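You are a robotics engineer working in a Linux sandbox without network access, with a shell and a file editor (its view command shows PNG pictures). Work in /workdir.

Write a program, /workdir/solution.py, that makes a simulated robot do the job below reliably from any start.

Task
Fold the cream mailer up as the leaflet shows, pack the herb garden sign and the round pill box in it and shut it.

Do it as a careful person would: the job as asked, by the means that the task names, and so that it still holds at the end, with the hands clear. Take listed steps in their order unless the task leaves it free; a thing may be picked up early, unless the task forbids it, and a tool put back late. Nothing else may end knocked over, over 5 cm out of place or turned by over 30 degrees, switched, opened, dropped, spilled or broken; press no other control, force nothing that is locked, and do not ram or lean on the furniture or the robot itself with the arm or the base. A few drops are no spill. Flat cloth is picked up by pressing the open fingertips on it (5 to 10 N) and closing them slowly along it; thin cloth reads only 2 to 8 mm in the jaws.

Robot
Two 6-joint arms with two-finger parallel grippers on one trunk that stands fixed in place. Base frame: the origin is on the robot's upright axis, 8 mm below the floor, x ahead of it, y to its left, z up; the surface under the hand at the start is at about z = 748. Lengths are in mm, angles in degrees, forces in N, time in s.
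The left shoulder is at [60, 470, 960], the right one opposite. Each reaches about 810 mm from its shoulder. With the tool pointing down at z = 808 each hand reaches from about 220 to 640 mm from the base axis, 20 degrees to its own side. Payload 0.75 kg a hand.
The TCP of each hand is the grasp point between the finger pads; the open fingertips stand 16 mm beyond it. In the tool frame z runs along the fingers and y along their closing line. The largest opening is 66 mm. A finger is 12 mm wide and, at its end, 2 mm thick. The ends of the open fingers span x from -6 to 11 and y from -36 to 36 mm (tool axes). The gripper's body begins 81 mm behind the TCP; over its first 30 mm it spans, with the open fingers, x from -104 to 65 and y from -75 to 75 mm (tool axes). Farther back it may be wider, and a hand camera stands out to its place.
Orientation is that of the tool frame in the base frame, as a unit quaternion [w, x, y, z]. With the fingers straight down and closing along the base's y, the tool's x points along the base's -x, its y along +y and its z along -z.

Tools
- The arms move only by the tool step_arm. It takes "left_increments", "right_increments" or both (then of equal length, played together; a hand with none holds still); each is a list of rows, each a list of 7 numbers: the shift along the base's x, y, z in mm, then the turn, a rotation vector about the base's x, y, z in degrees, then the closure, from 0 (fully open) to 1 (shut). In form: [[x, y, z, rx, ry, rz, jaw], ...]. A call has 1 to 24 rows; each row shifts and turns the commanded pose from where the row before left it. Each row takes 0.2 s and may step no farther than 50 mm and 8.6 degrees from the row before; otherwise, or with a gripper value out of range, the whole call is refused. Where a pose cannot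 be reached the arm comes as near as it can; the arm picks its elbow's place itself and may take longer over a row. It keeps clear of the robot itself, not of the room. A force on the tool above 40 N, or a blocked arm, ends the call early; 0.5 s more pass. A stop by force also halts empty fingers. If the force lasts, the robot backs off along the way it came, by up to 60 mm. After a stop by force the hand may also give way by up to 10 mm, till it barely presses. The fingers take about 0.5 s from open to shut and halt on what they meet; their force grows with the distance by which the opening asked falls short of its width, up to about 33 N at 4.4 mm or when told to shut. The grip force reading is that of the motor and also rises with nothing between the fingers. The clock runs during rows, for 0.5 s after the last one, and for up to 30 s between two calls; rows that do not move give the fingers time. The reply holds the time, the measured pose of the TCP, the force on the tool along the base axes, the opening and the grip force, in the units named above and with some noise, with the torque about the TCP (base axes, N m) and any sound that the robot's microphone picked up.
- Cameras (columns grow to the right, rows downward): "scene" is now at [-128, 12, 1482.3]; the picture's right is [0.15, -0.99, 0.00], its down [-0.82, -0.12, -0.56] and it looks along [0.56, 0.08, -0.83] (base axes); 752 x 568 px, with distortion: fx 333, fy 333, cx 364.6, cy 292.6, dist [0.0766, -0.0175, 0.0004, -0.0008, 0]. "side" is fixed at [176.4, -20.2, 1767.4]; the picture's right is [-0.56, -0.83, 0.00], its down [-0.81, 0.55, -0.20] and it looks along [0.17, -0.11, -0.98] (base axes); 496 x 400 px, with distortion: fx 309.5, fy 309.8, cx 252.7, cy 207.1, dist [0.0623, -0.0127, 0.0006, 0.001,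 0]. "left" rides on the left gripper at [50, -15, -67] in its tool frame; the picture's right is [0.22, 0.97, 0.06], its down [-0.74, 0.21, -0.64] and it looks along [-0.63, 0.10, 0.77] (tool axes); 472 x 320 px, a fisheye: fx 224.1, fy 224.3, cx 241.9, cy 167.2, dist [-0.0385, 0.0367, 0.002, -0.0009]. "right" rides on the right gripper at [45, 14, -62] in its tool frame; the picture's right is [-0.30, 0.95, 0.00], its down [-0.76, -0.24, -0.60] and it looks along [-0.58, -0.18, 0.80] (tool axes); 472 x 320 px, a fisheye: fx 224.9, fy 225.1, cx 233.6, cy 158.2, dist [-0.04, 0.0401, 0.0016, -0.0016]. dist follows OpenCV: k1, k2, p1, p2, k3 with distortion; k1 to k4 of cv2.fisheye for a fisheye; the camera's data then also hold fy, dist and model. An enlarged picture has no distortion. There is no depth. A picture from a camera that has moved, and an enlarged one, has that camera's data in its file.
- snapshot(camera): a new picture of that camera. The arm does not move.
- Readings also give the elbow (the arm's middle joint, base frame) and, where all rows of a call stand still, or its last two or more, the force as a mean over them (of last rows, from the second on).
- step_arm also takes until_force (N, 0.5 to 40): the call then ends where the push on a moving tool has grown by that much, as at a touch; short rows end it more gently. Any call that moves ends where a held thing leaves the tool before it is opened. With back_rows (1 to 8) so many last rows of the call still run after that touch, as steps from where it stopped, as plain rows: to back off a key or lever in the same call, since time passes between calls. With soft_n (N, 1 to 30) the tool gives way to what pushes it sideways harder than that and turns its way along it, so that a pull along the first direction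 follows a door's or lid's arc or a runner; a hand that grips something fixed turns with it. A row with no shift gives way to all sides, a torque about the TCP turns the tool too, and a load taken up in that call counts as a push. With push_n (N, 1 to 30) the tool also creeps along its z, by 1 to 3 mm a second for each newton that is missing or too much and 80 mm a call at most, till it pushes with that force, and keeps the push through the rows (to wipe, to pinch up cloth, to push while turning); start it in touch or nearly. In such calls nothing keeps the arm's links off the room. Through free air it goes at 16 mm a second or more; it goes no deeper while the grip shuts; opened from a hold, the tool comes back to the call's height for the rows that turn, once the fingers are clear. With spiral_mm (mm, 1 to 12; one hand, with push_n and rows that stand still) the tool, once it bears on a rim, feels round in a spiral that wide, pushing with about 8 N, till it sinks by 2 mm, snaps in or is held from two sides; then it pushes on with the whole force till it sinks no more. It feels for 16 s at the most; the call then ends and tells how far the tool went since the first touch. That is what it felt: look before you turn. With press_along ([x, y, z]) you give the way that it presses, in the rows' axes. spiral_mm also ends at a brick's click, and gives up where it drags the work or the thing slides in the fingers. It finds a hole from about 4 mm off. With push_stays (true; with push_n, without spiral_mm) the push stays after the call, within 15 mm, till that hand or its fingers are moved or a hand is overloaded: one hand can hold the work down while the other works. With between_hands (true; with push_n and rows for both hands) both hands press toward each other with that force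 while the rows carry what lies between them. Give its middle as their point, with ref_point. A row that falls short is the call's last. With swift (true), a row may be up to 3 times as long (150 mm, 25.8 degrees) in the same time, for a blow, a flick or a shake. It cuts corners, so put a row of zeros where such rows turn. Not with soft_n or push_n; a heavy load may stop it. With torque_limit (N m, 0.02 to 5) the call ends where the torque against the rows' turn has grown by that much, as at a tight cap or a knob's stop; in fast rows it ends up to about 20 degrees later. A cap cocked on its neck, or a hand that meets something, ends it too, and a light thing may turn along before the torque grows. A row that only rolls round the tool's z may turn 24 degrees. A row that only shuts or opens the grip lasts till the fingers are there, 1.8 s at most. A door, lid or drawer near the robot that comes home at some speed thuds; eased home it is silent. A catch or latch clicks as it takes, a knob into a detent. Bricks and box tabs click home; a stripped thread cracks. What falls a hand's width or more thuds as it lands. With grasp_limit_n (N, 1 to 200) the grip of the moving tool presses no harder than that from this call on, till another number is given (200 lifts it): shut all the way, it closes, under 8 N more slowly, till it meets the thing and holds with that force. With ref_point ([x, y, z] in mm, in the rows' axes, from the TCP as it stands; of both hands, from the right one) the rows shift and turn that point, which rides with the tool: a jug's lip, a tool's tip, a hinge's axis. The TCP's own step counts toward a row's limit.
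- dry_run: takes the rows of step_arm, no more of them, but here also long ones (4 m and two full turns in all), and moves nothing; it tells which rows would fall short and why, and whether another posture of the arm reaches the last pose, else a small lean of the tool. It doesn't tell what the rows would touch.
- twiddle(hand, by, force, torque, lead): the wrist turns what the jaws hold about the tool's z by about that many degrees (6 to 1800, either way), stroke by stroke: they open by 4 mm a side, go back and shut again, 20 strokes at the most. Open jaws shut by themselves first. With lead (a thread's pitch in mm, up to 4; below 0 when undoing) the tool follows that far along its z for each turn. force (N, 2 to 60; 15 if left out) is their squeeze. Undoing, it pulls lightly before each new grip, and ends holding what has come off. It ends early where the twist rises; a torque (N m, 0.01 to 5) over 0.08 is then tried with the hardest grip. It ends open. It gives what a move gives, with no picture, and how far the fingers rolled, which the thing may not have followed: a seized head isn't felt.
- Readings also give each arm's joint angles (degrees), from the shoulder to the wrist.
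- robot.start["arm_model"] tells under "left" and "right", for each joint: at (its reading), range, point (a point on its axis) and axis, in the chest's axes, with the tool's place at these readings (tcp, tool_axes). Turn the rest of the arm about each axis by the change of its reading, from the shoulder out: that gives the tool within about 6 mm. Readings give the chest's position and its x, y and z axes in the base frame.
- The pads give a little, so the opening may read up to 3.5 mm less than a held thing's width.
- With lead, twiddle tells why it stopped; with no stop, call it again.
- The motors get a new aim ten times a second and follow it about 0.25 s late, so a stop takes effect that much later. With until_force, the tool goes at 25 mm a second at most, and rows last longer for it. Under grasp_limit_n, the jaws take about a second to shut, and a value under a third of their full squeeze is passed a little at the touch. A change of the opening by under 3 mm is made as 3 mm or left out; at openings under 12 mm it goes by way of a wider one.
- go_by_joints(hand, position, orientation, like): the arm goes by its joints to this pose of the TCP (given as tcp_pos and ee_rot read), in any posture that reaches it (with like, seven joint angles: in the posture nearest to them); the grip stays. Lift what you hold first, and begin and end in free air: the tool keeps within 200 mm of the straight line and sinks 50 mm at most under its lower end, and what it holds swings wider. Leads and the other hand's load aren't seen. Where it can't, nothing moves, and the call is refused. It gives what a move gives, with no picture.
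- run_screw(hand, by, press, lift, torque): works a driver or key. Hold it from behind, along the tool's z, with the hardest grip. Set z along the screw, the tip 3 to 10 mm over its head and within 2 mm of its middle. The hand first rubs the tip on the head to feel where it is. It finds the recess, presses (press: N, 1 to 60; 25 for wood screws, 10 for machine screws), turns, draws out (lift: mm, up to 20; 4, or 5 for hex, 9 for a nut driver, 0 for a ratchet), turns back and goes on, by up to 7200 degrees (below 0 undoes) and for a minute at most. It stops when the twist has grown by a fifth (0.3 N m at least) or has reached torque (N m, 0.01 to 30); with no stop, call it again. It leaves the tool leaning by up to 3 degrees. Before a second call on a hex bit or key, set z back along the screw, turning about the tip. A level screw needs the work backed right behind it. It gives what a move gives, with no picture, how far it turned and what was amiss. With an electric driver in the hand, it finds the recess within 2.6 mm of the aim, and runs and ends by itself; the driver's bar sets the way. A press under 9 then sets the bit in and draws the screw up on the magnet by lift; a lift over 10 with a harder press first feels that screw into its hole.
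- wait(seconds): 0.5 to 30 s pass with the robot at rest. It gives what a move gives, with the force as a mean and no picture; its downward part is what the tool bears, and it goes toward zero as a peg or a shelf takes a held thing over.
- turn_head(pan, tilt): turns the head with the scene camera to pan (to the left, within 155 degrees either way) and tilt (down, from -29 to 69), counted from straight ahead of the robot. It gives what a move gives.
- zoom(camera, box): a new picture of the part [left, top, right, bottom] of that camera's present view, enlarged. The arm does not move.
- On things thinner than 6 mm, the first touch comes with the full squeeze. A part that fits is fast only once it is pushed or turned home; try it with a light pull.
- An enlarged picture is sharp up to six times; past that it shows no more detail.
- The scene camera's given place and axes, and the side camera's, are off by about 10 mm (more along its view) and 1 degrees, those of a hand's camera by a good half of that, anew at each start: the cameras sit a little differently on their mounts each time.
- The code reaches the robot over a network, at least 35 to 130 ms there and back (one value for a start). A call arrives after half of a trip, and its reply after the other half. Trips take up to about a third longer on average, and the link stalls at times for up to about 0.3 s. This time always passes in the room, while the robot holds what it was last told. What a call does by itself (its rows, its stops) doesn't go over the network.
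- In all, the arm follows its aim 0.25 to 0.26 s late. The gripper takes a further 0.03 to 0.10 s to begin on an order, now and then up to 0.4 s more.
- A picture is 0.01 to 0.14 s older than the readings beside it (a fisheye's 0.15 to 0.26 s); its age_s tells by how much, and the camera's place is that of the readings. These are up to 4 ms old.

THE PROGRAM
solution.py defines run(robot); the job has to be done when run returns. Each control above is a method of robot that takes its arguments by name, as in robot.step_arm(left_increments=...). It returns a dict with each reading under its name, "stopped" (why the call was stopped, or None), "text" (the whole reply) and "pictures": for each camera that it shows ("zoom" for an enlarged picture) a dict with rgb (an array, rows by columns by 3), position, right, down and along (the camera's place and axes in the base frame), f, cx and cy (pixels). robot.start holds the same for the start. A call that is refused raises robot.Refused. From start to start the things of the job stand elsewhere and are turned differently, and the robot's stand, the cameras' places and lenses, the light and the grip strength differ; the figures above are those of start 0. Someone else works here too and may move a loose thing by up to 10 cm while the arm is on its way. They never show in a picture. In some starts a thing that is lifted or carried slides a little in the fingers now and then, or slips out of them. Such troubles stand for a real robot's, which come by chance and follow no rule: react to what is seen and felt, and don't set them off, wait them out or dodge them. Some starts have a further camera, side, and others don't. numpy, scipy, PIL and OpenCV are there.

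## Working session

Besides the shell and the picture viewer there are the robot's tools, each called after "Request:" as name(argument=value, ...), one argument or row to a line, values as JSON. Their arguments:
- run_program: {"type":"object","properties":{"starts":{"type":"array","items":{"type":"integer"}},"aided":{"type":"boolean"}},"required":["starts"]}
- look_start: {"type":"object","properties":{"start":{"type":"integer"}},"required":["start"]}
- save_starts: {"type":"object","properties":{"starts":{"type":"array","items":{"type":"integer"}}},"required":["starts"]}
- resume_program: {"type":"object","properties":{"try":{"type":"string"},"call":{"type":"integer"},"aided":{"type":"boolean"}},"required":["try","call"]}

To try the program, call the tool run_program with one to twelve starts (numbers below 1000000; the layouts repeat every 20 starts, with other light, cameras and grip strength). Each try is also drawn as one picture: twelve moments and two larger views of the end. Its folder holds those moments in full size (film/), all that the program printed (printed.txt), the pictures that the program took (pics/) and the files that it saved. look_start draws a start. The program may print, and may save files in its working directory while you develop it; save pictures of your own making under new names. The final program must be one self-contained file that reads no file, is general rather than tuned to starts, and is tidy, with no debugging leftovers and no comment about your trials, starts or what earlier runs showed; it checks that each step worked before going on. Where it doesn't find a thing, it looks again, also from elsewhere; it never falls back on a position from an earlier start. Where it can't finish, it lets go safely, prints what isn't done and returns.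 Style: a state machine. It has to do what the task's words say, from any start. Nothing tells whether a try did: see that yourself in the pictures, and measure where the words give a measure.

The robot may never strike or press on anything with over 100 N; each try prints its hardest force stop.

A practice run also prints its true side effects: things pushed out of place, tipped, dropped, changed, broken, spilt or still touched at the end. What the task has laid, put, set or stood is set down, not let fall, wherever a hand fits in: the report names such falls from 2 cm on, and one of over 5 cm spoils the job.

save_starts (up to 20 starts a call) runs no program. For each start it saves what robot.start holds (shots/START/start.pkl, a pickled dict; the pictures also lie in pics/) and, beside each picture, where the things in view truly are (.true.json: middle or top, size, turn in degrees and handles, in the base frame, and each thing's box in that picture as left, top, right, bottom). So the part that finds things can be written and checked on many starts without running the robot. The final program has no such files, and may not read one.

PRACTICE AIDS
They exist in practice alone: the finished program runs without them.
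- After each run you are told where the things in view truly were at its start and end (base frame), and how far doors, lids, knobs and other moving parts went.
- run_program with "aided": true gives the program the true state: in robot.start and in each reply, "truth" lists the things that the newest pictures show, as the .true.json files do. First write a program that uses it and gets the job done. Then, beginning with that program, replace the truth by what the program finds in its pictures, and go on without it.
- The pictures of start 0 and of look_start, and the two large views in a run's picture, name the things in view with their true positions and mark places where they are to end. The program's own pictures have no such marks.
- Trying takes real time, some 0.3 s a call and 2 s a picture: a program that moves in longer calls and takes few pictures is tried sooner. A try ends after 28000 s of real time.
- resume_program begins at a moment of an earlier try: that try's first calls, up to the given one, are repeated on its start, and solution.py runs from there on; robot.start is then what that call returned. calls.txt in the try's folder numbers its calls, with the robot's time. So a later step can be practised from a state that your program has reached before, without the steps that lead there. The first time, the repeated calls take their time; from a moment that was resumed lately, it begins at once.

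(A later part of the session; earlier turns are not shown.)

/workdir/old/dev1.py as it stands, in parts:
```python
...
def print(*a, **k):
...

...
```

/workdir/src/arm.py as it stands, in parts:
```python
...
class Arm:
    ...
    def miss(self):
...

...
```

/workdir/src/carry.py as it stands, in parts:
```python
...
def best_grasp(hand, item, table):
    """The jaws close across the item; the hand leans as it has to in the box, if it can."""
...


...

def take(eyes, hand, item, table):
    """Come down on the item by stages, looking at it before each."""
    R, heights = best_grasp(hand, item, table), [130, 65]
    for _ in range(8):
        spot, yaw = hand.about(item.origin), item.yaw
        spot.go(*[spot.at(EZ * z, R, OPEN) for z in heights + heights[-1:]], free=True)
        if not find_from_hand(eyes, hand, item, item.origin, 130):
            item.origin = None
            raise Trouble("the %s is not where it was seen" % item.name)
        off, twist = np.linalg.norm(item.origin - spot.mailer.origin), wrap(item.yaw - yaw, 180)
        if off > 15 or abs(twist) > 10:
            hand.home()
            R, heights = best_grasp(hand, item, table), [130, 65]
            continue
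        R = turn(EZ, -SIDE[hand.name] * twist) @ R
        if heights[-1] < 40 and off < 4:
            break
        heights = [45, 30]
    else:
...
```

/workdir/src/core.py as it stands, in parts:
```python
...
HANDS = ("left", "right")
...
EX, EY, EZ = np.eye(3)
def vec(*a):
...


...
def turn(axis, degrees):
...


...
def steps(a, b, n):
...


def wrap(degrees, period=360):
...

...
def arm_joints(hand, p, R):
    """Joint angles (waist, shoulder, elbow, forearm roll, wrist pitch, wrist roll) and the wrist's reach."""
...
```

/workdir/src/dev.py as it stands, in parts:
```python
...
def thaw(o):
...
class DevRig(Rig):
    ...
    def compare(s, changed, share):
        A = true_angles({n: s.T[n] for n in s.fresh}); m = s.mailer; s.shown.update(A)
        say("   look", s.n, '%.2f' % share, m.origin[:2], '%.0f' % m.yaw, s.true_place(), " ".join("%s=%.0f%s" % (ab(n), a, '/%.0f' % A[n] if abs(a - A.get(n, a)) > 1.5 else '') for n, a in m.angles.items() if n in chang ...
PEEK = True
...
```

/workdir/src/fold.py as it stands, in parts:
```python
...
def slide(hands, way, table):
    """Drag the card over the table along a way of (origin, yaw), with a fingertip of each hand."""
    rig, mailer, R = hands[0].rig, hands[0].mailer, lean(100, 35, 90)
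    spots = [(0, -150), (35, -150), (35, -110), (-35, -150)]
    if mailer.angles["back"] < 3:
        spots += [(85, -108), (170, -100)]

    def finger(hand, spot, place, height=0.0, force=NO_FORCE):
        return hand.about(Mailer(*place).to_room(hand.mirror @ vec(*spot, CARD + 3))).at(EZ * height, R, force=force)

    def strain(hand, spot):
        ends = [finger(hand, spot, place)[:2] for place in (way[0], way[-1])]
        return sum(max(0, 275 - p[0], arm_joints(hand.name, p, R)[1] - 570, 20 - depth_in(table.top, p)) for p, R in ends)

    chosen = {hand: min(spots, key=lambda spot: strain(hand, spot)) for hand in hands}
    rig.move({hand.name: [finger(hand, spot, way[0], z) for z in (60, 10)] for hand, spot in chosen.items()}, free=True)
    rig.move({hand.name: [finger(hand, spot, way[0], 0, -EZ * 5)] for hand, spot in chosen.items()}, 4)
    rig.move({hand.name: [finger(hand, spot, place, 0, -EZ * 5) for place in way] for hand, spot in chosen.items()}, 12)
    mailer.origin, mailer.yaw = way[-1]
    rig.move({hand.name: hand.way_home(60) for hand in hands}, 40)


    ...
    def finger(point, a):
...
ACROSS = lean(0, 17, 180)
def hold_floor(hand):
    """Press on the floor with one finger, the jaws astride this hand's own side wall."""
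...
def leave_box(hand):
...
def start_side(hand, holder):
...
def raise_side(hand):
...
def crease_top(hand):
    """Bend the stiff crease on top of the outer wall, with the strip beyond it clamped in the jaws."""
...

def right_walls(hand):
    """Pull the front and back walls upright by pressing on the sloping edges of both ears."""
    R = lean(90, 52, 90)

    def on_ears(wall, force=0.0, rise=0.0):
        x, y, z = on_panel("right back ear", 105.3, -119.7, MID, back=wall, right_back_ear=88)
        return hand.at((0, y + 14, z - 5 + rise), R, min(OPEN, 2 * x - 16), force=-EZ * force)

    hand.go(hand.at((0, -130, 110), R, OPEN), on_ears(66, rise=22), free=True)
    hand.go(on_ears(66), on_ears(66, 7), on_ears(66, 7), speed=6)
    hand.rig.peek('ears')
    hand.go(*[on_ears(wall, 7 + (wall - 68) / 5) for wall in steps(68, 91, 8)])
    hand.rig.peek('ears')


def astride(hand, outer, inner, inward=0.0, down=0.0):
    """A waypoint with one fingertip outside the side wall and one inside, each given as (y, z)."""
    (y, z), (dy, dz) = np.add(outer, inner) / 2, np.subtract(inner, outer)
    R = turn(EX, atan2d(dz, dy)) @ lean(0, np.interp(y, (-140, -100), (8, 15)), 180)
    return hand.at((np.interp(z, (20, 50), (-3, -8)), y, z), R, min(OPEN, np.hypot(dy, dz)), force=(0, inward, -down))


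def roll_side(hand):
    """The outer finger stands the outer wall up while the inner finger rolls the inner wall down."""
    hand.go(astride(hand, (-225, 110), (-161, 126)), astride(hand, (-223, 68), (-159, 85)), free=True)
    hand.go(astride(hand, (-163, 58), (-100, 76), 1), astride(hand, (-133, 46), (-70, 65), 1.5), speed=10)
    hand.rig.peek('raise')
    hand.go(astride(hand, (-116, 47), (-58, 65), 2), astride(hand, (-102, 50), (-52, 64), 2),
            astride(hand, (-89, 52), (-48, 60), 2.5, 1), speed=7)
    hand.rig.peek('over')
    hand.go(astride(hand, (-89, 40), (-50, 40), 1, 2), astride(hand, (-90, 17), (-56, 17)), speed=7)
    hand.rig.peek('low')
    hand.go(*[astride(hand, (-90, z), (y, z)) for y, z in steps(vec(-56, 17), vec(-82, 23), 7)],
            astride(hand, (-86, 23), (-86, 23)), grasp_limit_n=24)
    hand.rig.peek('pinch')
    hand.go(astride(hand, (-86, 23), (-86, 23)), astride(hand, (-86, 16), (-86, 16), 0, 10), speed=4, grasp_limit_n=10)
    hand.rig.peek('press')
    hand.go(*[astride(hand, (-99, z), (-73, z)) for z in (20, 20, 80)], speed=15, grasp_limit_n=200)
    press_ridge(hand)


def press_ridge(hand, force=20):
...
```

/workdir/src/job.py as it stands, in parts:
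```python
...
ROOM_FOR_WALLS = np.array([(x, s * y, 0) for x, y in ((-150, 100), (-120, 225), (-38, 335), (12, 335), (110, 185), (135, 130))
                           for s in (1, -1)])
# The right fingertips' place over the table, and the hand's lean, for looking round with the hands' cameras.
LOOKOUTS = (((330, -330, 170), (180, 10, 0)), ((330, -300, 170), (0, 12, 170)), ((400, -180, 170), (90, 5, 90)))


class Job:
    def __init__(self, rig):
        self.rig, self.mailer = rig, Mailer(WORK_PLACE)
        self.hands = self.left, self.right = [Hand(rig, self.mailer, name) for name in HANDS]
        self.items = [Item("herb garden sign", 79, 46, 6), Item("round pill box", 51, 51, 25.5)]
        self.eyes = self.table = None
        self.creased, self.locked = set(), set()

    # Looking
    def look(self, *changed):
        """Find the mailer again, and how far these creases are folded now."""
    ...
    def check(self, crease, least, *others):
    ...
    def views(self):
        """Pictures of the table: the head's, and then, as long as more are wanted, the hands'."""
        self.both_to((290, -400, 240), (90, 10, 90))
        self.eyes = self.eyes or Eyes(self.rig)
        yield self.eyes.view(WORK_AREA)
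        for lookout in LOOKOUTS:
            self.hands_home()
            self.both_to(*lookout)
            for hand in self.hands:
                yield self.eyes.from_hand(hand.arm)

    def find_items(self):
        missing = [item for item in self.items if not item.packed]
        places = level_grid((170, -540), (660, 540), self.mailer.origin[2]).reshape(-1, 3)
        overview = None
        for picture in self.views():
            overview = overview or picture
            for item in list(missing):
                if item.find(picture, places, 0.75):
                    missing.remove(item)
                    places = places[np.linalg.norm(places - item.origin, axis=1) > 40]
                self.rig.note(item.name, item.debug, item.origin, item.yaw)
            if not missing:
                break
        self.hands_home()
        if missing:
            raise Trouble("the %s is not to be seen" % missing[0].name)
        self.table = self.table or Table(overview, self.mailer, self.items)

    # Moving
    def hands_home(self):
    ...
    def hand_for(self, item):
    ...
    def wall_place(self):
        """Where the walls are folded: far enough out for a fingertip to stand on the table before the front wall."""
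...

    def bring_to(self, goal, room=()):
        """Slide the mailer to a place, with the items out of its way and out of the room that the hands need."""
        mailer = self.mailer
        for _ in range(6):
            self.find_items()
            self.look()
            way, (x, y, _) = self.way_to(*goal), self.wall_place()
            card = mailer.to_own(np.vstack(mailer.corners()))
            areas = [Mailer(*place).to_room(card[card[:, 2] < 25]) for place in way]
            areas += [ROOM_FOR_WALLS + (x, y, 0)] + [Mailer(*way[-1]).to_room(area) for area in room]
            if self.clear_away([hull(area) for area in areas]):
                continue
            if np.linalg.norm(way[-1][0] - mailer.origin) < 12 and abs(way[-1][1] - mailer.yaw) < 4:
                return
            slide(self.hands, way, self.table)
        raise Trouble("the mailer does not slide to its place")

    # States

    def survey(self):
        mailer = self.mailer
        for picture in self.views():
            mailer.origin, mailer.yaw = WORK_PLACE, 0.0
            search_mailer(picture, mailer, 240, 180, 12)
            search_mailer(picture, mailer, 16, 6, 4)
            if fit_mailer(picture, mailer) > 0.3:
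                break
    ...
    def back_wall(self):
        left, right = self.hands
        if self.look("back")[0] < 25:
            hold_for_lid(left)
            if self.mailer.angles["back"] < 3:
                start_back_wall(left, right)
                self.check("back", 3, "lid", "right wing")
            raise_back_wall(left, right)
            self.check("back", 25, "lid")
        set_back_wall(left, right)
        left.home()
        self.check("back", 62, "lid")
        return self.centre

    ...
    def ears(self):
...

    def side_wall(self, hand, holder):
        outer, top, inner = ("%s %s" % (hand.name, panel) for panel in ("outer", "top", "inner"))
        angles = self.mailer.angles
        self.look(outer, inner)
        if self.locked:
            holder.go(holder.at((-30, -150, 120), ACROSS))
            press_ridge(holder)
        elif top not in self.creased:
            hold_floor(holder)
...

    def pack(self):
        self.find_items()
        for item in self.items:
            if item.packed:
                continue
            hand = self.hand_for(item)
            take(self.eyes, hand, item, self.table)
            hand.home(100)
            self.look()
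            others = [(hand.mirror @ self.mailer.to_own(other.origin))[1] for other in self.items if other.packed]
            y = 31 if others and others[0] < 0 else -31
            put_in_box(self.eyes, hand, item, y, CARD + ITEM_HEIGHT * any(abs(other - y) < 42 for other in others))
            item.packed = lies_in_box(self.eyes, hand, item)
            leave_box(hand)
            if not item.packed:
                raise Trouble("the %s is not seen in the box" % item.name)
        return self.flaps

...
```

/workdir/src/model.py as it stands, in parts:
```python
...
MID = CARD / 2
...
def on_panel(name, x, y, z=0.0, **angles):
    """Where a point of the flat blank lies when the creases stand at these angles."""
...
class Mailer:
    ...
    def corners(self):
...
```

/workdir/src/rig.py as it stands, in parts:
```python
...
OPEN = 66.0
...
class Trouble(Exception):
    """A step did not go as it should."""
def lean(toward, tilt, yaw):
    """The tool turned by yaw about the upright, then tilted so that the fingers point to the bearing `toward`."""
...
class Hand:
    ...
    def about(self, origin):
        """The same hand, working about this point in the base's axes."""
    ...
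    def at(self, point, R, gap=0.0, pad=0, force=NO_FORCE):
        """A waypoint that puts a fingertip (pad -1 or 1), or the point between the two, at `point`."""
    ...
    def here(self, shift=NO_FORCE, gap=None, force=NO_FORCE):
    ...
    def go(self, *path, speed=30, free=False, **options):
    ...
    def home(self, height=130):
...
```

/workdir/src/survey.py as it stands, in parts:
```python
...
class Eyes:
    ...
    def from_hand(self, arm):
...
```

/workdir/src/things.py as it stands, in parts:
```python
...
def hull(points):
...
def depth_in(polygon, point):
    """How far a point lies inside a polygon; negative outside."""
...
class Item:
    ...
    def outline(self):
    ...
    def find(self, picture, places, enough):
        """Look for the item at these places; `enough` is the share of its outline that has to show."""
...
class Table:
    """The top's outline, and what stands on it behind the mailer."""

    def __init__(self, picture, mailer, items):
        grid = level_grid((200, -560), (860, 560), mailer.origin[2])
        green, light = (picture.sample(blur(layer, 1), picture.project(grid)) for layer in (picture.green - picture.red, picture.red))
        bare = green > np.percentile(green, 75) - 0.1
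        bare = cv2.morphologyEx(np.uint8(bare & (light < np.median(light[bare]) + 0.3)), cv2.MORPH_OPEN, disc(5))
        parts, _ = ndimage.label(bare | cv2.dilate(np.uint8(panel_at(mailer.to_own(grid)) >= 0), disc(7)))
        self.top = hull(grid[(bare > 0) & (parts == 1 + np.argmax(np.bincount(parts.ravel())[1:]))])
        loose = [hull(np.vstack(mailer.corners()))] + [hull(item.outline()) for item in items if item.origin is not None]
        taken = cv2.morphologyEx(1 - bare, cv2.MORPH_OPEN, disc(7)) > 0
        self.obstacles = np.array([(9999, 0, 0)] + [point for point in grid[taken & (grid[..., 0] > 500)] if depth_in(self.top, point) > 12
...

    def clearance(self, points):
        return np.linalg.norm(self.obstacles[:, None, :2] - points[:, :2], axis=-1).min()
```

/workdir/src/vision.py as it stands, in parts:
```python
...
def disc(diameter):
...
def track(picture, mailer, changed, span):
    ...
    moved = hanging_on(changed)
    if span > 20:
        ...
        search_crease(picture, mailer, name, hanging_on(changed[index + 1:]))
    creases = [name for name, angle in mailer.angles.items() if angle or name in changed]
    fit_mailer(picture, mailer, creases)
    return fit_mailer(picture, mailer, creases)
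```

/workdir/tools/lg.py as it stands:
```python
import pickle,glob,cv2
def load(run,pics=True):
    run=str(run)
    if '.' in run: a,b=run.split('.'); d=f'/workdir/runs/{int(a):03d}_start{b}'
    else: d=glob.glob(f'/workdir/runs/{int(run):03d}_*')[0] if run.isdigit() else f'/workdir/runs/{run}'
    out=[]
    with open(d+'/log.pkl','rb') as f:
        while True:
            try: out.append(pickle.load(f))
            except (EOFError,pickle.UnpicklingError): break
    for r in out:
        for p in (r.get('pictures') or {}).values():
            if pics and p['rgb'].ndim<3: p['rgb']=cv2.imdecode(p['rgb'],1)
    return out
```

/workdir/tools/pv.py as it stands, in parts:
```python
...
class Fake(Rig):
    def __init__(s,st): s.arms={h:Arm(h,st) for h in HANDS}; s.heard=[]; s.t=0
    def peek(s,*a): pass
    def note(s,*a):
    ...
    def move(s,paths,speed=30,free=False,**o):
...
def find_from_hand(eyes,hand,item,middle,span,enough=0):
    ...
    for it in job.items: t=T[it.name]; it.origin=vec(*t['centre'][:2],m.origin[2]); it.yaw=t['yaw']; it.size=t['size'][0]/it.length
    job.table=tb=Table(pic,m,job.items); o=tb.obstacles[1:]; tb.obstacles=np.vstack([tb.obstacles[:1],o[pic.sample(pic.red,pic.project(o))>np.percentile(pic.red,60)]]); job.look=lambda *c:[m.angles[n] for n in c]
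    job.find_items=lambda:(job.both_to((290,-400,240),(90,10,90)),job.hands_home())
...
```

```bash
cd /workdir && cat > tools/tr.py <<'EOF'
# tr.py RUN.START from to: tip positions in the mailer frame per call
exec(open('/workdir/tools/pre.py').read())
np.set_printoptions(precision=0)
a,b=(int(x) for x in sys.argv[2:4])
f=lambda v:' '.join('%.0f'%x for x in v)
for r in load(sys.argv[1],False):
    if r['call']!='step_arm' or not a<=r['n']<=b: continue
    m=r['state']['mailer']; M=turn(EZ,m['yaw'])
    for h in HANDS:
        if h+'_increments' not in r['args']: continue
        A=thaw(r['state'][h]); p,R=A.pose; t=(p+R@vec(3.5,0,16)-m['origin'])@M
        print(r['n'],h[0],'tip',f(t[:2]),'%.1f'%t[2],'miss',f(A.miss()[:3]@M),'rot',f(A.miss()[3:]),'push',f(A.push@M),'F',f(A.force@M),'w %.0f'%A.width,'r%.0f'%arm_joints(h,p,R)[1])
EOF
python3 tools/tr.py 54.11 69 71; python3 tools/tr.py 54.11 78 80;  python3 tools/tr.py 54.11 86 88; python3 tools/tr.py 54.11 218 220; python3 tools/show.py 54.7 3 620 40 43 44 48 52
```

```text
69 l tip -2 152 14.8 miss -2 2 -1 rot -0 0 0 push 0 0 0 F -4 1 2 w 0 r550
69 r tip 4 -149 15.9 miss 4 1 0 rot 0 0 0 push 0 0 0 F -0 -0 2 w 0 r287
70 l tip 1 150 6.0 miss 1 0 0 rot 0 -0 0 push 0 0 -5 F -4 3 7 w 0 r554
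70 r tip 3 -148 6.3 miss 3 2 0 rot 1 -0 -0 push 0 0 -5 F -1 -4 12 w 0 r286
71 l tip -122 233 4.0 miss -1 -2 -2 rot 1 0 0 push 0 0 -5 F 5 -1 -1 w 0 r423
71 r tip -41 -55 5.9 miss 5 -0 0 rot 1 -0 0 push 0 0 -5 F 1 -5 8 w 0 r335
78 l tip -1 150 16.3 miss -1 -0 0 rot 0 -0 -0 push 0 0 0 F -4 -0 1 w 0 r544
78 r tip 0 -152 15.8 miss 0 -2 0 rot -0 0 -0 push 0 0 0 F -0 -2 1 w 0 r327
79 l tip 1 150 6.2 miss 1 -0 0 rot 0 0 0 push 0 0 -5 F -7 1 8 w 0 r547
79 r tip 1 -150 6.0 miss 1 0 0 rot 0 -0 -0 push 0 0 -5 F 0 -3 7 w 0 r329
80 l tip -123 146 4.0 miss 1 2 -2 rot -0 0 -0 push 0 0 -5 F 2 0 -0 w 0 r423
80 r tip -15 -133 6.0 miss 2 3 0 rot 0 -0 0 push 0 0 -5 F 0 -3 6 w 0 r338
86 l tip -1 150 14.4 miss -1 0 -1 rot 1 0 0 push 0 0 0 F -4 1 2 w 0 r478
86 r tip 0 -149 15.6 miss 0 1 -0 rot 0 -0 0 push 0 0 0 F 0 -1 2 w 0 r336
87 l tip 4 150 6.4 miss 3 -0 1 rot -0 -0 0 push 0 0 -5 F -3 2 7 w 0 r479
87 r tip -1 -149 6.3 miss -1 1 0 rot -0 -0 -1 push 0 0 -5 F -1 -2 6 w 0 r337
88 l tip -53 150 6.4 miss 3 1 1 rot -0 -0 -0 push 0 0 -5 F 2 0 3 w 0 r424
88 r tip -3 -149 6.1 miss 6 -2 0 rot 0 -0 1 push 0 0 -5 F 2 -1 2 w 0 r335
218 l tip -4 150 14.8 miss -4 0 -1 rot 0 0 -0 push 0 0 0 F -2 1 2 w 0 r430
218 r tip 2 -152 15.7 miss 2 -2 -0 rot 0 0 0 push 0 0 0 F -0 -1 1 w 0 r340
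219 l tip 0 148 6.6 miss 0 -2 1 rot -0 -0 0 push 0 0 -5 F -5 4 9 w 0 r432
219 r tip -0 -150 5.7 miss -0 0 -0 rot 0 -0 -0 push 0 0 -5 F -0 -5 11 w 0 r341
220 l tip -12 149 6.7 miss 6 7 1 rot -1 -0 -0 push 0 0 -5 F 3 1 2 w 0 r417
220 r tip 53 -144 5.8 miss -9 2 -0 rot -1 -0 -1 push 0 0 -5 F -6 -3 9 w 0 r386
5
```

View /workdir/tmp/m.png

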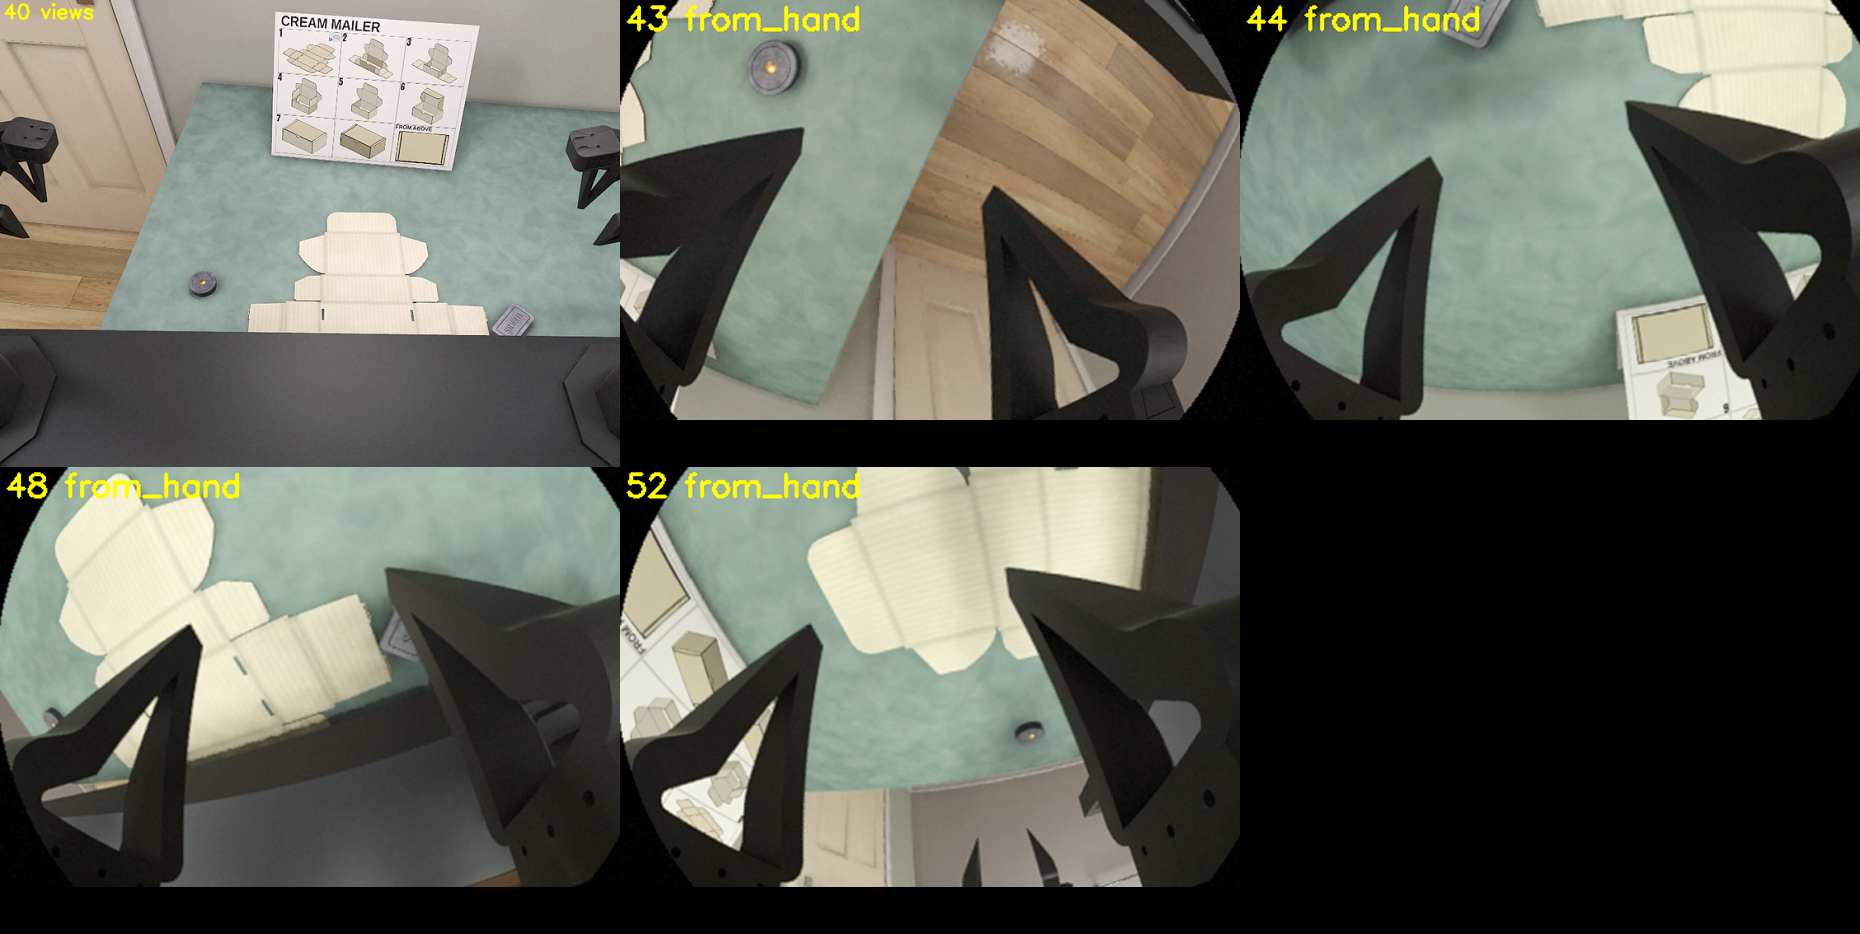

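```bash
cd /workdir && grep -h -B1 -A1 "click" runs/04[36]_*/out.txt | sed -E 's/ +/ /g' | cut -c1-170 | head -20; python3 tools/tr.py 54.11 343 347;  python3 tools/show.py 54.11 3 620 332 348 353
```

```text
# 155 t=255 x
 !! 157 ['heard: click, click']
 == 158 ridge M [392.0, -24.0, 747.0] 0.0 Lbear=87 Lfear=87 back=91 front=86 lid=2 Rfear=90 Router=90 Rtop=81 Rinner=99 Rbear=90 w 19.3 4.0
--
 == 194 pinch M [391.0, -26.0, 748.0] 1.0 1 Ltop=72 Linner=108 w 8.4 4.0
 !! 195 ['heard: click, click']
 == 196 press M [391.0, -25.0, 747.0] 1.0 Ltop=80 Linner=100 w 8.8 3.8
343 r tip -5 -86 16.7 miss -2 -0 1 rot 0 -0 0 push 0 0 -10 F -2 1 14 w 9 r446
345 r tip -7 -87 79.1 miss 1 -0 -1 rot 0 0 1 push 0 0 0 F -1 -0 -2 w 26 r450
346 r tip -4 -84 77.0 miss -0 -0 1 rot 0 0 0 push 0 0 0 F 0 1 1 w 4 r424
347 r tip -4 -84 65.9 miss 0 -0 3 rot 0 0 0 push 0 0 -20 F -2 -1 24 w 4 r422
3
```

View /workdir/tmp/m.png

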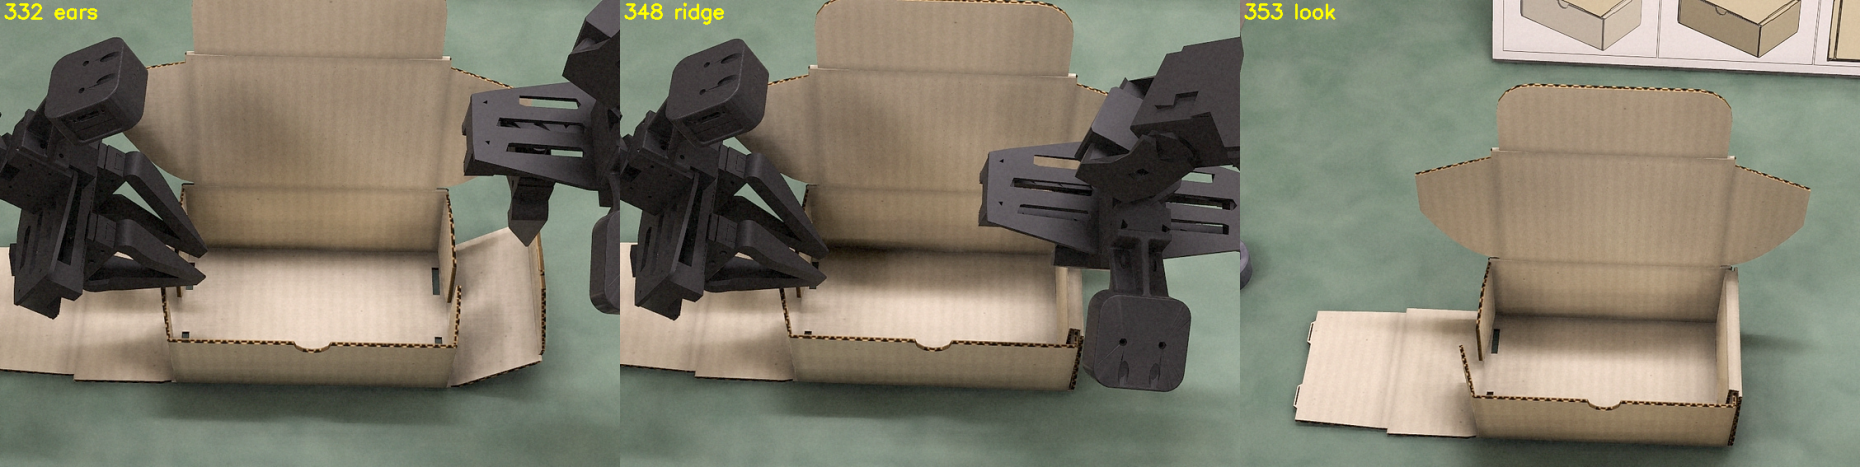

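```bash
cd /workdir && cat > tools/ed.py <<'EOF'
def sub(f,*pairs):
    p='/workdir/src/%s.py'%f; s=open(p).read()
    for a,b in zip(pairs[::2],pairs[1::2]):
        if isinstance(a,tuple): i=s.index(a[0]); a=s[i:s.index(a[1],i+1)] if a[1] else s[i:]
        assert s.count(a)==1,(s.count(a),a); s=s.replace(a,b)
    open(p,'w').write(s)
EOF
python3 - <<'EOF'
exec(open('/workdir/tools/ed.py').read())
sub('fold',
('    rig.move({hand.name: [finger(hand, spot, way[0], 0, -EZ * 5)]','    mailer.origin, mailer.yaw = way[-1]'),
'''    rig.move({hand.name: [finger(hand, spot, way[0], 0, -EZ * 12)] for hand, spot in chosen.items()}, 4)
    rig.move({hand.name: dragging(hand, spot) for hand, spot in chosen.items()}, 12)
''',
'''    chosen = {hand: min(spots''','''    def dragging(hand, spot):
        ahead = finger(hand, spot, way[-1])[0] - finger(hand, spot, way[0])[0]
        return [finger(hand, spot, place, 0, 3 * ahead / max(10, np.linalg.norm(ahead)) - EZ * 12) for place in way]

    chosen = {hand: min(spots''',
('def right_walls','def astride'),'''def right_walls(hand):
    """Pull the front and back walls upright by pressing on the sloping edges of both ears."""
    R, first = lean(90, 64, 90), min(hand.mailer.angles["front"], hand.mailer.angles["back"], 85) - 3

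    def on_ears(wall, force=0.0, rise=0.0):
        x, y, z = on_panel("right back ear", 105.3, -119.7, MID, back=wall, right_back_ear=88)
        return hand.at((0, y + 15, z - 1.5 + rise), R, min(OPEN, 2 * x - 16), force=-EZ * force)

    hand.go(hand.at((0, -130, 110), R, OPEN), on_ears(first, rise=22), free=True)
    hand.go(on_ears(first), on_ears(first, 7), on_ears(first, 7), speed=6)
    hand.go(*[on_ears(*state) for state in steps(vec(first, 7), vec(92, 13), 8)])
    hand.rig.peek('ears')


''',
'''speed=15, grasp_limit_n=200)
    press_ridge(hand)
''','''speed=15, grasp_limit_n=200)
''')
sub('vision','''    creases = [name for name, angle in mailer.angles.items() if angle or name in changed]
''','''    creases = [name for name, angle in mailer.angles.items() if name in moved or angle and name in ("back", "lid")]
''')
sub('things',('        loose = [hull','    def clearance'),'''        card, taken = hull(np.vstack(mailer.corners())), cv2.morphologyEx(1 - bare, cv2.MORPH_OPEN, disc(7)) > 0
        self.obstacles = np.array([(9999, 0, 0)] + [point for point in grid[taken & (grid[..., 0] > 500)]
                                                    if depth_in(self.top, point) > 12 and depth_in(card, point) < -25])

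    def leave_out(self, item):
        self.obstacles = self.obstacles[[depth_in(hull(item.outline()), point) < -25 for point in self.obstacles]]

''','def __init__(self, picture, mailer, items):','def __init__(self, picture, mailer):')
sub('carry','''def take(eyes''','''def look_closer(eyes, hand, item, R, heights):
    spot = hand.about(item.origin)
    spot.go(*[spot.at(EZ * z, R, OPEN) for z in heights + heights[-1:]], free=True)
    return find_from_hand(eyes, hand, item, item.origin, 130)


def take(eyes''',
('        spot, yaw = hand.about(item.origin), item.yaw','        if off > 15'),'''        origin, yaw = item.origin, item.yaw
        if not look_closer(eyes, hand, item, R, heights):
            raise Trouble("the %s is not where it was seen" % item.name)
        off, twist = np.linalg.norm(item.origin - origin), wrap(item.yaw - yaw, 180)
''')
sub('job','(180, 10, 0)','(180, 22, 0)',
'''            for hand in self.hands:
                yield self.eyes.from_hand(hand.arm)
''','''            yield from [self.eyes.from_hand(hand.arm) for hand in self.hands]

    def spots(self, item, picture, places):
        """Find an item in a picture; where only a part of it shows, a hand takes a closer look."""
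        if item.find(picture, places, 0.75):
            return True
        if not item.find(picture, places, 0.54) or depth_in(self.table.top, item.origin) < -60:
            return False
        hand = self.hand_for(item)
        self.hands_home()
        return look_closer(self.eyes, hand, item, best_grasp(hand, item, self.table), [130, 90])
''',
('        overview = None','                    missing.remove'),'''        for picture in self.views():
            self.table = self.table or Table(picture, self.mailer)
            for item in list(missing):
                if self.spots(item, picture, places):
                    self.table.leave_out(item)
''','''                self.rig.note(item.name, item.debug, item.origin, item.yaw)
''','''                else:
                    self.rig.note(item.name, item.debug)
''','''        self.table = self.table or Table(overview, self.mailer, self.items)
''','',
'self.check("back", 3, "lid", "right wing")','self.check("back", 3)','self.check("back", 25, "lid")','self.check("back", 25)','self.check("back", 62, "lid")','self.check("back", 62)',
'''    # States
''','''    def make_room(self):
        """See that the mailer is still about at its place, and that no item has come to lie in the hands' way."""
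        self.bring_to(self.wall_place(), [ROOM_FOR_WALLS], 2)

    # States
''','def bring_to(self, goal, room=()):','def bring_to(self, goal, room=(), slack=1):',
'< 12 and abs(way[-1][1] - mailer.yaw) < 4:','< 12 * slack and abs(way[-1][1] - mailer.yaw) < 4 * slack:',
('    def side_wall','    def pack'),'''    def is_rolled(self, hand):
        """A side wall stands upright by itself only when its tabs are in their slots."""
        outer, top, inner = side_panels(hand)
        if self.look(outer, top, inner)[0] < 82:
            return False
        self.mailer.angles.update({outer: 90, top: 80, inner: 100})
        return True

    def crease_side(self, hand, holder):
        outer, top, inner = side_panels(hand)
        angles = self.mailer.angles
        if angles[outer] < 25:
            if angles[inner] + angles[top] + 2 * angles[outer] < 10:
                start_side(hand, holder)
                self.look(outer, inner)
                if angles[inner] + angles[top] + 2 * angles[outer] < 10:
                    raise Trouble("the %s side flap still lies flat" % hand.name)
            raise_side(hand)
            self.check(outer, 25, inner)
        crease_top(hand)
        self.check(outer, 20, top)
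        if angles[top] < 30:
            raise Trouble("the crease on top of the %s side wall has not given" % hand.name)
        self.creased.add(hand.name)

    def side_wall(self, hand, holder):
        """Till one side is locked, the other hand has to keep the front and back walls upright."""
        rolled = hand.name in self.creased and self.is_rolled(hand)
        if self.locked:
            holder.go(holder.at((-30, -150, 120), ACROSS))
            press_ridge(holder)
        if hand.name not in self.creased:
            if not self.locked:
                hold_floor(holder)
            self.look(*side_panels(hand)[::2])
            self.crease_side(hand, holder)
            if not self.locked:
                leave_box(holder)
        if not self.locked:
            self.look("front", "back")
            right_walls(holder)
        self.look("front", "back")
        del self.rig.heard[:]
        if rolled:
            hand.go(hand.at((-30, -150, 120), ACROSS))
        else:
            roll_side(hand)
        if "click" not in self.rig.heard and self.is_rolled(hand):
            press_ridge(hand, 25)
        self.rig.note(self.rig.heard)
        leave_box(hand)
        if self.locked:
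            leave_box(holder)
        else:
            holder.go(holder.here(), holder.here((0, -20, 40)))
            holder.home()
        if not self.is_rolled(hand) or "click" not in self.rig.heard:
            raise Trouble("the %s side wall's tabs have not clicked home" % hand.name)
        self.locked.add(hand.name)

    def right_side(self):
        self.look()
        self.side_wall(self.right, self.left)
        return self.left_side

    def left_side(self):
        self.look()
        self.side_wall(self.left, self.right)
        return self.pack

''','''class Job:''','''def side_panels(hand):
    return ["%s %s" % (hand.name, panel) for panel in ("outer", "top", "inner")]


class Job:''')
sub('dev',"if n in changed or abs(a - A.get(n, a)) > 5))","if n in changed or abs(a - A.get(n, a)) > 12))")
EOF
sed -i 's/Table(pic,m,job.items);/Table(pic,m); [tb.leave_out(i) for i in job.items];/' tools/pv.py; python3 tools/pv.py end 11 2>&1 | cut -c1-170
```

```text
START 11
   aside [ 325. -425.  749.] 49.09175083453431
   aside [490. 260. 749.] 156.16017418023074
   align [355. -20. 749.]
   centre [385. -30. 749.]
   ?? side_wall 293 | 5 l:Lfear(0,tip-,2) l:Lbear(0,tip+,2)
   ?? press_ridge 275 | 7 r:Router(0,tip+,6) r:Rtop(0,tip+,6) r:Rinner(0,tip-,6)
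   ?? start_side 189 | 2 r:Router(0,tip+,1) r:Rtop(0,tip+,1) r:Rinner(0,tip-,1)
   ?? start_side 194 | 9 r:Router(0,tip+,8) r:Rtop(0,tip+,8) r:Rinner(0,tip-,8)
   ?? leave_box 181 | 12 r:Router(0,tip+,3) r:Rtop(0,tip+,3) r:Rinner(0,tip-,3)
   ?? release 83 | 2 r:Rtop(2,root+,1) r:Rinner(1,root+,1)
   ?? release 83 | 2 l:Ltop(2,root-,1) l:Linner(1,root-,1)
   ?? fold_tuck 306 | 18 r:Rwing(0,root-,17)
   ?? fold_tuck 308 | 26 r:Rwing(1,root-,0)
   ?? fold_wing 328 | 7 r:lid(0,tip-,6)
   ?? fold_wing 328 | 7 l:lid(0,tip+,6)
```

```bash
cd /workdir && python3 - <<'EOF'
exec(open('/workdir/tools/ed.py').read())
sub('job','''if "click" not in self.rig.heard and self.is_rolled(hand):''','''if "click" not in self.rig.heard:''')
EOF
cat > tools/o.sh <<'EOF'
#!/bin/bash
# o.sh RUN.START [from-state [n-lines]]: out.txt from a state on
cd /workdir; f=runs/$(printf %03d ${1%.*})_start${1#*.}/out.txt
sed -n "/^# .* ${2:-}/,\$p" $f | head -${3:-200} | sed -E 's/ +/ /g; s/ off \[ ?-?[0-4]\.[0-9]? +-?[0-4]\.[0-9]? ?\] -?[01]\.[0-9]//; s/herb garden //; s/round pill/pill/' | cut -c1-${W:-150}
EOF
chmod +x tools/o.sh; python3 tools/mk.py right_side end 2 54.11
```

```text
resume call 296
```

Request:
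resume_program(
  try="runs/054_start11",
  call=296,
  aided=true,
)

```text
start 11: the program ran to its end; ended at 764 s after 198 calls; force stops 0; side effects: none; picture: runs/055_start11/film.png
truly, at the start (base frame, mm): cream mailer middle [382.0, -139.0, 750.0], turned -119.0 degrees; herb garden sign middle [352.0, -384.0, 756.0], turned -61.0 degrees; cream mailer inside top [385.0, -141.0, 752.0], turned -119.0 degrees; round pill box middle [359.0, 175.0, 758.0], turned -25.0 degrees; cream mailer left front ear middle [362.0, -4.0, 750.0], turned to -0.0 degrees (shut 90.0, open 0.0); cream mailer left wall top middle [457.0, -6.0, 750.0], turned to 0.0 degrees (shut 90.0, open 0.0); cream mailer left outer wall middle [440.0, -35.0, 750.0], turned to -0.0 degrees (shut 90.0, open 0.0); cream mailer left inner wall middle [473.0, 23.0, 750.0], turned to 0.0 degrees (shut 90.0, open 0.0); cream mailer front wall middle [308.0, -98.0, 750.0], turned to 0.0 degrees (shut 90.0, open 0.0); cream mailer right inner wall middle [291.0, -301.0, 750.0], turned to 0.0 degrees (shut 90.0, open 0.0); cream mailer right wall top middle [307.0, -272.0, 750.0], turned to 0.0 degrees (shut 90.0, open 0.0); cream mailer right outer wall middle [324.0, -243.0, 750.0], turned to -0.0 degrees (shut 90.0, open 0.0); cream mailer right back ear middle [401.0, -274.0, 750.0], turned to 0.0 degrees (shut 90.0, open 0.0); cream mailer left back ear middle [508.0, -85.0, 750.0], turned to 0.0 degrees (shut 90.0, open 0.0); cream mailer right front ear middle [256.0, -193.0, 750.0], turned to -0.0 degrees (shut 90.0, open 0.0); cream mailer right lid wing middle [480.0, -308.0, 750.0], turned to 0.0 degrees (shut 90.0, open 0.0)
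truly, at the end (base frame, mm): cream mailer middle [379.0, -29.0, 750.0], turned -93.0 degrees; herb garden sign middle [381.0, -61.0, 759.0], turned -3.0 degrees; cream mailer inside top [383.0, -29.0, 752.0], turned -93.0 degrees; round pill box middle [385.0, 1.0, 761.0], turned -129.0 degrees; cream mailer right wall top middle [375.0, -114.0, 812.0], turned to 87.2 degrees (shut 90.0, open 0.0); cream mailer left wall top middle [384.0, 56.0, 812.0], turned to 81.7 degrees (shut 90.0, open 0.0); cream mailer right outer wall middle [374.0, -117.0, 781.0], turned to 89.6 degrees (shut 90.0, open 0.0); cream mailer right back ear middle [404.0, -116.0, 779.0], turned to 89.5 degrees (shut 90.0, open 0.0); cream mailer right inner wall middle [375.0, -110.0, 782.0], turned to 92.1 degrees (shut 90.0, open 0.0); cream mailer right lid wing middle [376.0, -105.0, 787.0], turned to 91.5 degrees (shut 90.0, open 0.0); cream mailer right front ear middle [344.0, -112.0, 780.0], turned to 89.5 degrees (shut 90.0, open 0.0); cream mailer left outer wall middle [384.0, 59.0, 781.0], turned to 89.6 degrees (shut 90.0, open 0.0); cream mailer left front ear middle [354.0, 58.0, 780.0], turned to 89.5 degrees (shut 90.0, open 0.0); cream mailer left inner wall middle [384.0, 52.0, 783.0], turned to 97.5 degrees (shut 90.0, open 0.0); cream mailer left lid wing middle [385.0, 47.0, 787.0], turned to 92.2 degrees (shut 90.0, open 0.0); cream mailer left back ear middle [414.0, 54.0, 779.0], turned to 89.5 degrees (shut 90.0, open 0.0)
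truly, parts that move: cream mailer left front ear turns from 90 (shut) to 0 (open) degrees: -0 at the start, -7.5 to 160.2 on the way, 89.5 at the end; cream mailer left wall top turns from 90 (shut) to 0 (open) degrees: 0 at the start, -0.4 to 99.2 on the way, 81.7 at the end; cream mailer left outer wall turns from 90 (shut) to 0 (open) degrees: -0 at the start, -2.9 to 90.4 on the way, 89.6 at the end; cream mailer left inner wall turns from 90 (shut) to 0 (open) degrees: 0 at the start, 0 to 107.9 on the way, 97.5 at the end; cream mailer front wall turns from 90 (shut) to 0 (open) degrees: 0 at the start, 0 to 142 on the way, 89.2 at the end; cream mailer right inner wall turns from 90 (shut) to 0 (open) degrees: 0 at the start, 0 to 109.1 on the way, 92.1 at the end; cream mailer right wall top turns from 90 (shut) to 0 (open) degrees: 0 at the start, -0.1 to 97.9 on the way, 87.2 at the end; cream mailer right outer wall turns from 90 (shut) to 0 (open) degrees: -0 at the start, -0 to 95.8 on the way, 89.6 at the end
```

```bash
cd /workdir && ls runs | tail -1; tools/o.sh 55.11
```

```text
055_start11
# 296 t=0 right_side
 look 297 0.68 [390.3 -26.5] -2 
 look 300 0.54 [390.7 -26.8] -2 Router=0 Rinner=0
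 == 305 lift Rinner=52 Rtop=12 Router=5
 look 307 0.54 [390.8 -26.8] -2 Router=1 Rinner=26/23
 309 r miss [10.4 -7.6 3.3] F [-3.9 -8.4 8. ] w 0.0
 == 310 under Router=51
 == 312 raise Router=96 Rbear=102 Rfear=106
 look 314 0.58 [390.9 -26.4] -2 Router=45 Rinner=27/24
 == 318 clamp Rinner=9 Rtop=2 Router=71
 == 320 crease Rinner=16 Rtop=87 Router=4
 look 323 0.50 [390.9 -26.4] -2 Router=32 Rtop=36/44
 look 326 0.67 [390.7 -26.3] -2 front=68 back=65/63
 == 330 ears front=91 Lbear=91 back=87
 look 331 0.40 [390.6 -34.1] -2 off [-1.9 9.1] -0.2 front=90 back=87
 look 332 0.43 [391.3 -34. ] -2 off [-2.6 9. ] 0.1 front=89 back=87
 == 335 raise off [-2.6 9. ] 0.1 Rinner=36 Rtop=76 Router=59 Rfear=88
 == 337 over off [-2.6 9. ] 0.1 Rtop=70 Router=83 Rbear=89
 == 339 low off [-2.6 9. ] 0.1 Rinner=57 Rtop=98 Router=89 Rfear=89
 == 341 pinch off [-3.5 6.9] 0.1 TILT 1 Rinner=109 Rtop=71
 !! 342 roll_side ['heard: click, click']
 == 343 press off [-3.5 6.9] 0.1 Lfear=78 Rinner=100 Rtop=81 Lbear=89
 . 344 ['click', 'click']
 look 349 0.64 [390.4 -30.3] -2 Router=90 Rtop=30/81 Rinner=120/98
# 349 t=522 left_side
 look 350 0.64 [390.4 -30.3] -2 
 == 354 ridge Rinner=94 Rtop=85
 look 355 0.60 [390.7 -30.1] -2 Louter=-0 Linner=3/1
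 == 360 lift Ltop=22 Louter=9 Linner=37 Rtop=87
 look 362 0.61 [391.1 -30.3] -2 Louter=-0 Linner=24/15
 364 l miss [9.4 6.9 3.6] F [-2.7 7.5 5.2] w 0.0
 == 365 under Lfear=84 Ltop=9 Louter=51
 == 367 raise Lfear=91 Louter=90 Lbear=91
 look 369 0.57 [391.3 -30.5] -3 Louter=43 Linner=23/16
 == 373 clamp Lfear=87 Ltop=3 Louter=71 Linner=7 Lbear=88
 == 375 crease Lfear=82 Ltop=86 Louter=4 Linner=16
 look 378 0.47 [391.4 -30.7] -3 Louter=31 Ltop=33/43
 look 379 0.57 [391.3 -30.4] -2 front=87 back=89
 == 382 raise Lfear=88 Ltop=78 Louter=73 Linner=25
 == 384 over Lfear=90 Ltop=76 Louter=90 Lbear=90
 == 386 low Ltop=99 Linner=53
 == 388 pinch Ltop=72 Linner=108
 !! 389 roll_side ['heard: click, click']
 == 390 press Ltop=81 Linner=99
 . 391 ['click', 'click']
 look 396 0.60 [390.7 -29.7] -2 Louter=90 Ltop=1/82 Linner=120/98
# 396 t=594 pack
 . 401 sign True 0.96 [ 324.5 -423.7 747.8] 118.84 1.02
 . 403 sign True 0.95 [ 324.4 -424.7 747.8] 118.83 1.0
 . 404 down [-0.7 0.1 6.6]
 . 405 hold 46.2 46.22
 . 406 hold 46.2 46.22
 look 408 0.56 [390.6 -29.8] -2 
 . 409 hold 46.2 46.22
 . 410 sign True 0.85 [386.3 -61.6 838.4] 176.7 0.99
 == 412 placed front=89
 . 415 sign True 0.87 [389.6 -58. 750.6] -1.57 1.01
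 . 419 pill box True 0.97 [490. 262.7 747.8] -0.0 1.01
 . 421 pill box True 0.98 [490.2 263. 747.8] -0.0 1.01
 . 422 down [-0.6 -0.3 4.1]
 . 423 hold 49.7 51.63
 . 424 hold 49.7 51.63
 look 426 0.57 [390.6 -29.8] -2 
 . 427 hold 49.7 51.63
 . 428 pill box True 0.81 [386.9 1.8 836.2] 0.0 1.03
 == 430 placed 
 . 433 pill box True 0.88 [390.2 1.8 750.6] 0.0 1.0
# 435 t=655 flaps
 look 436 0.57 [390.2 -28.4] -3 tuck=-1
 look 439 0.51 [389.5 -29.3] -2 
 == 443 clamp lid=-0
 == 445 tuck lid=2 tuck=119
 look 450 0.61 [391.3 -29.3] -2 tuck=61
 look 451 0.62 [391.3 -29.3] -2 Rwing=0
 look 454 0.54 [390.7 -31.6] -3 
 == 457 wing Rwing=33 lid=6 tuck=60
 == 459 wing Rwing=130 lid=-0
 == 461 squeeze Rwing=166
 look 465 0.59 [390.8 -31.5] -3 Rwing=93
 look 466 0.59 [390.9 -31.6] -3 Lwing=-0
 look 469 0.53 [389.5 -30.4] -2 
 == 472 wing TILT 1 lid=6 Lwing=26
 == 474 wing lid=-0 Lwing=129
 == 476 squeeze Lwing=172
 look 480 0.57 [389.5 -30.5] -2 Lwing=93
# 480 t=745 shut
 look 482 0.57 [389.7 -30.4] -2 lid=0 tuck=60
 == 485 roof back=91 lid=24 tuck=110
 == 487 entry lid=54 tuck=114
 == 489 in lid=66
 == 491 down off [-10.7 1. ] -1.1 lid=91 tuck=88
 look 494 0.54 [381.5 -30.5] -3 
# 494 t=764 done
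```

```bash
cd /workdir; rm -rf old/src055; cp -r src old/src055; python3 tools/show.py 55.11 4 470 331 412 415 433 482 487 489 494; python3 tools/mk.py survey end 3
```

```text
8
```

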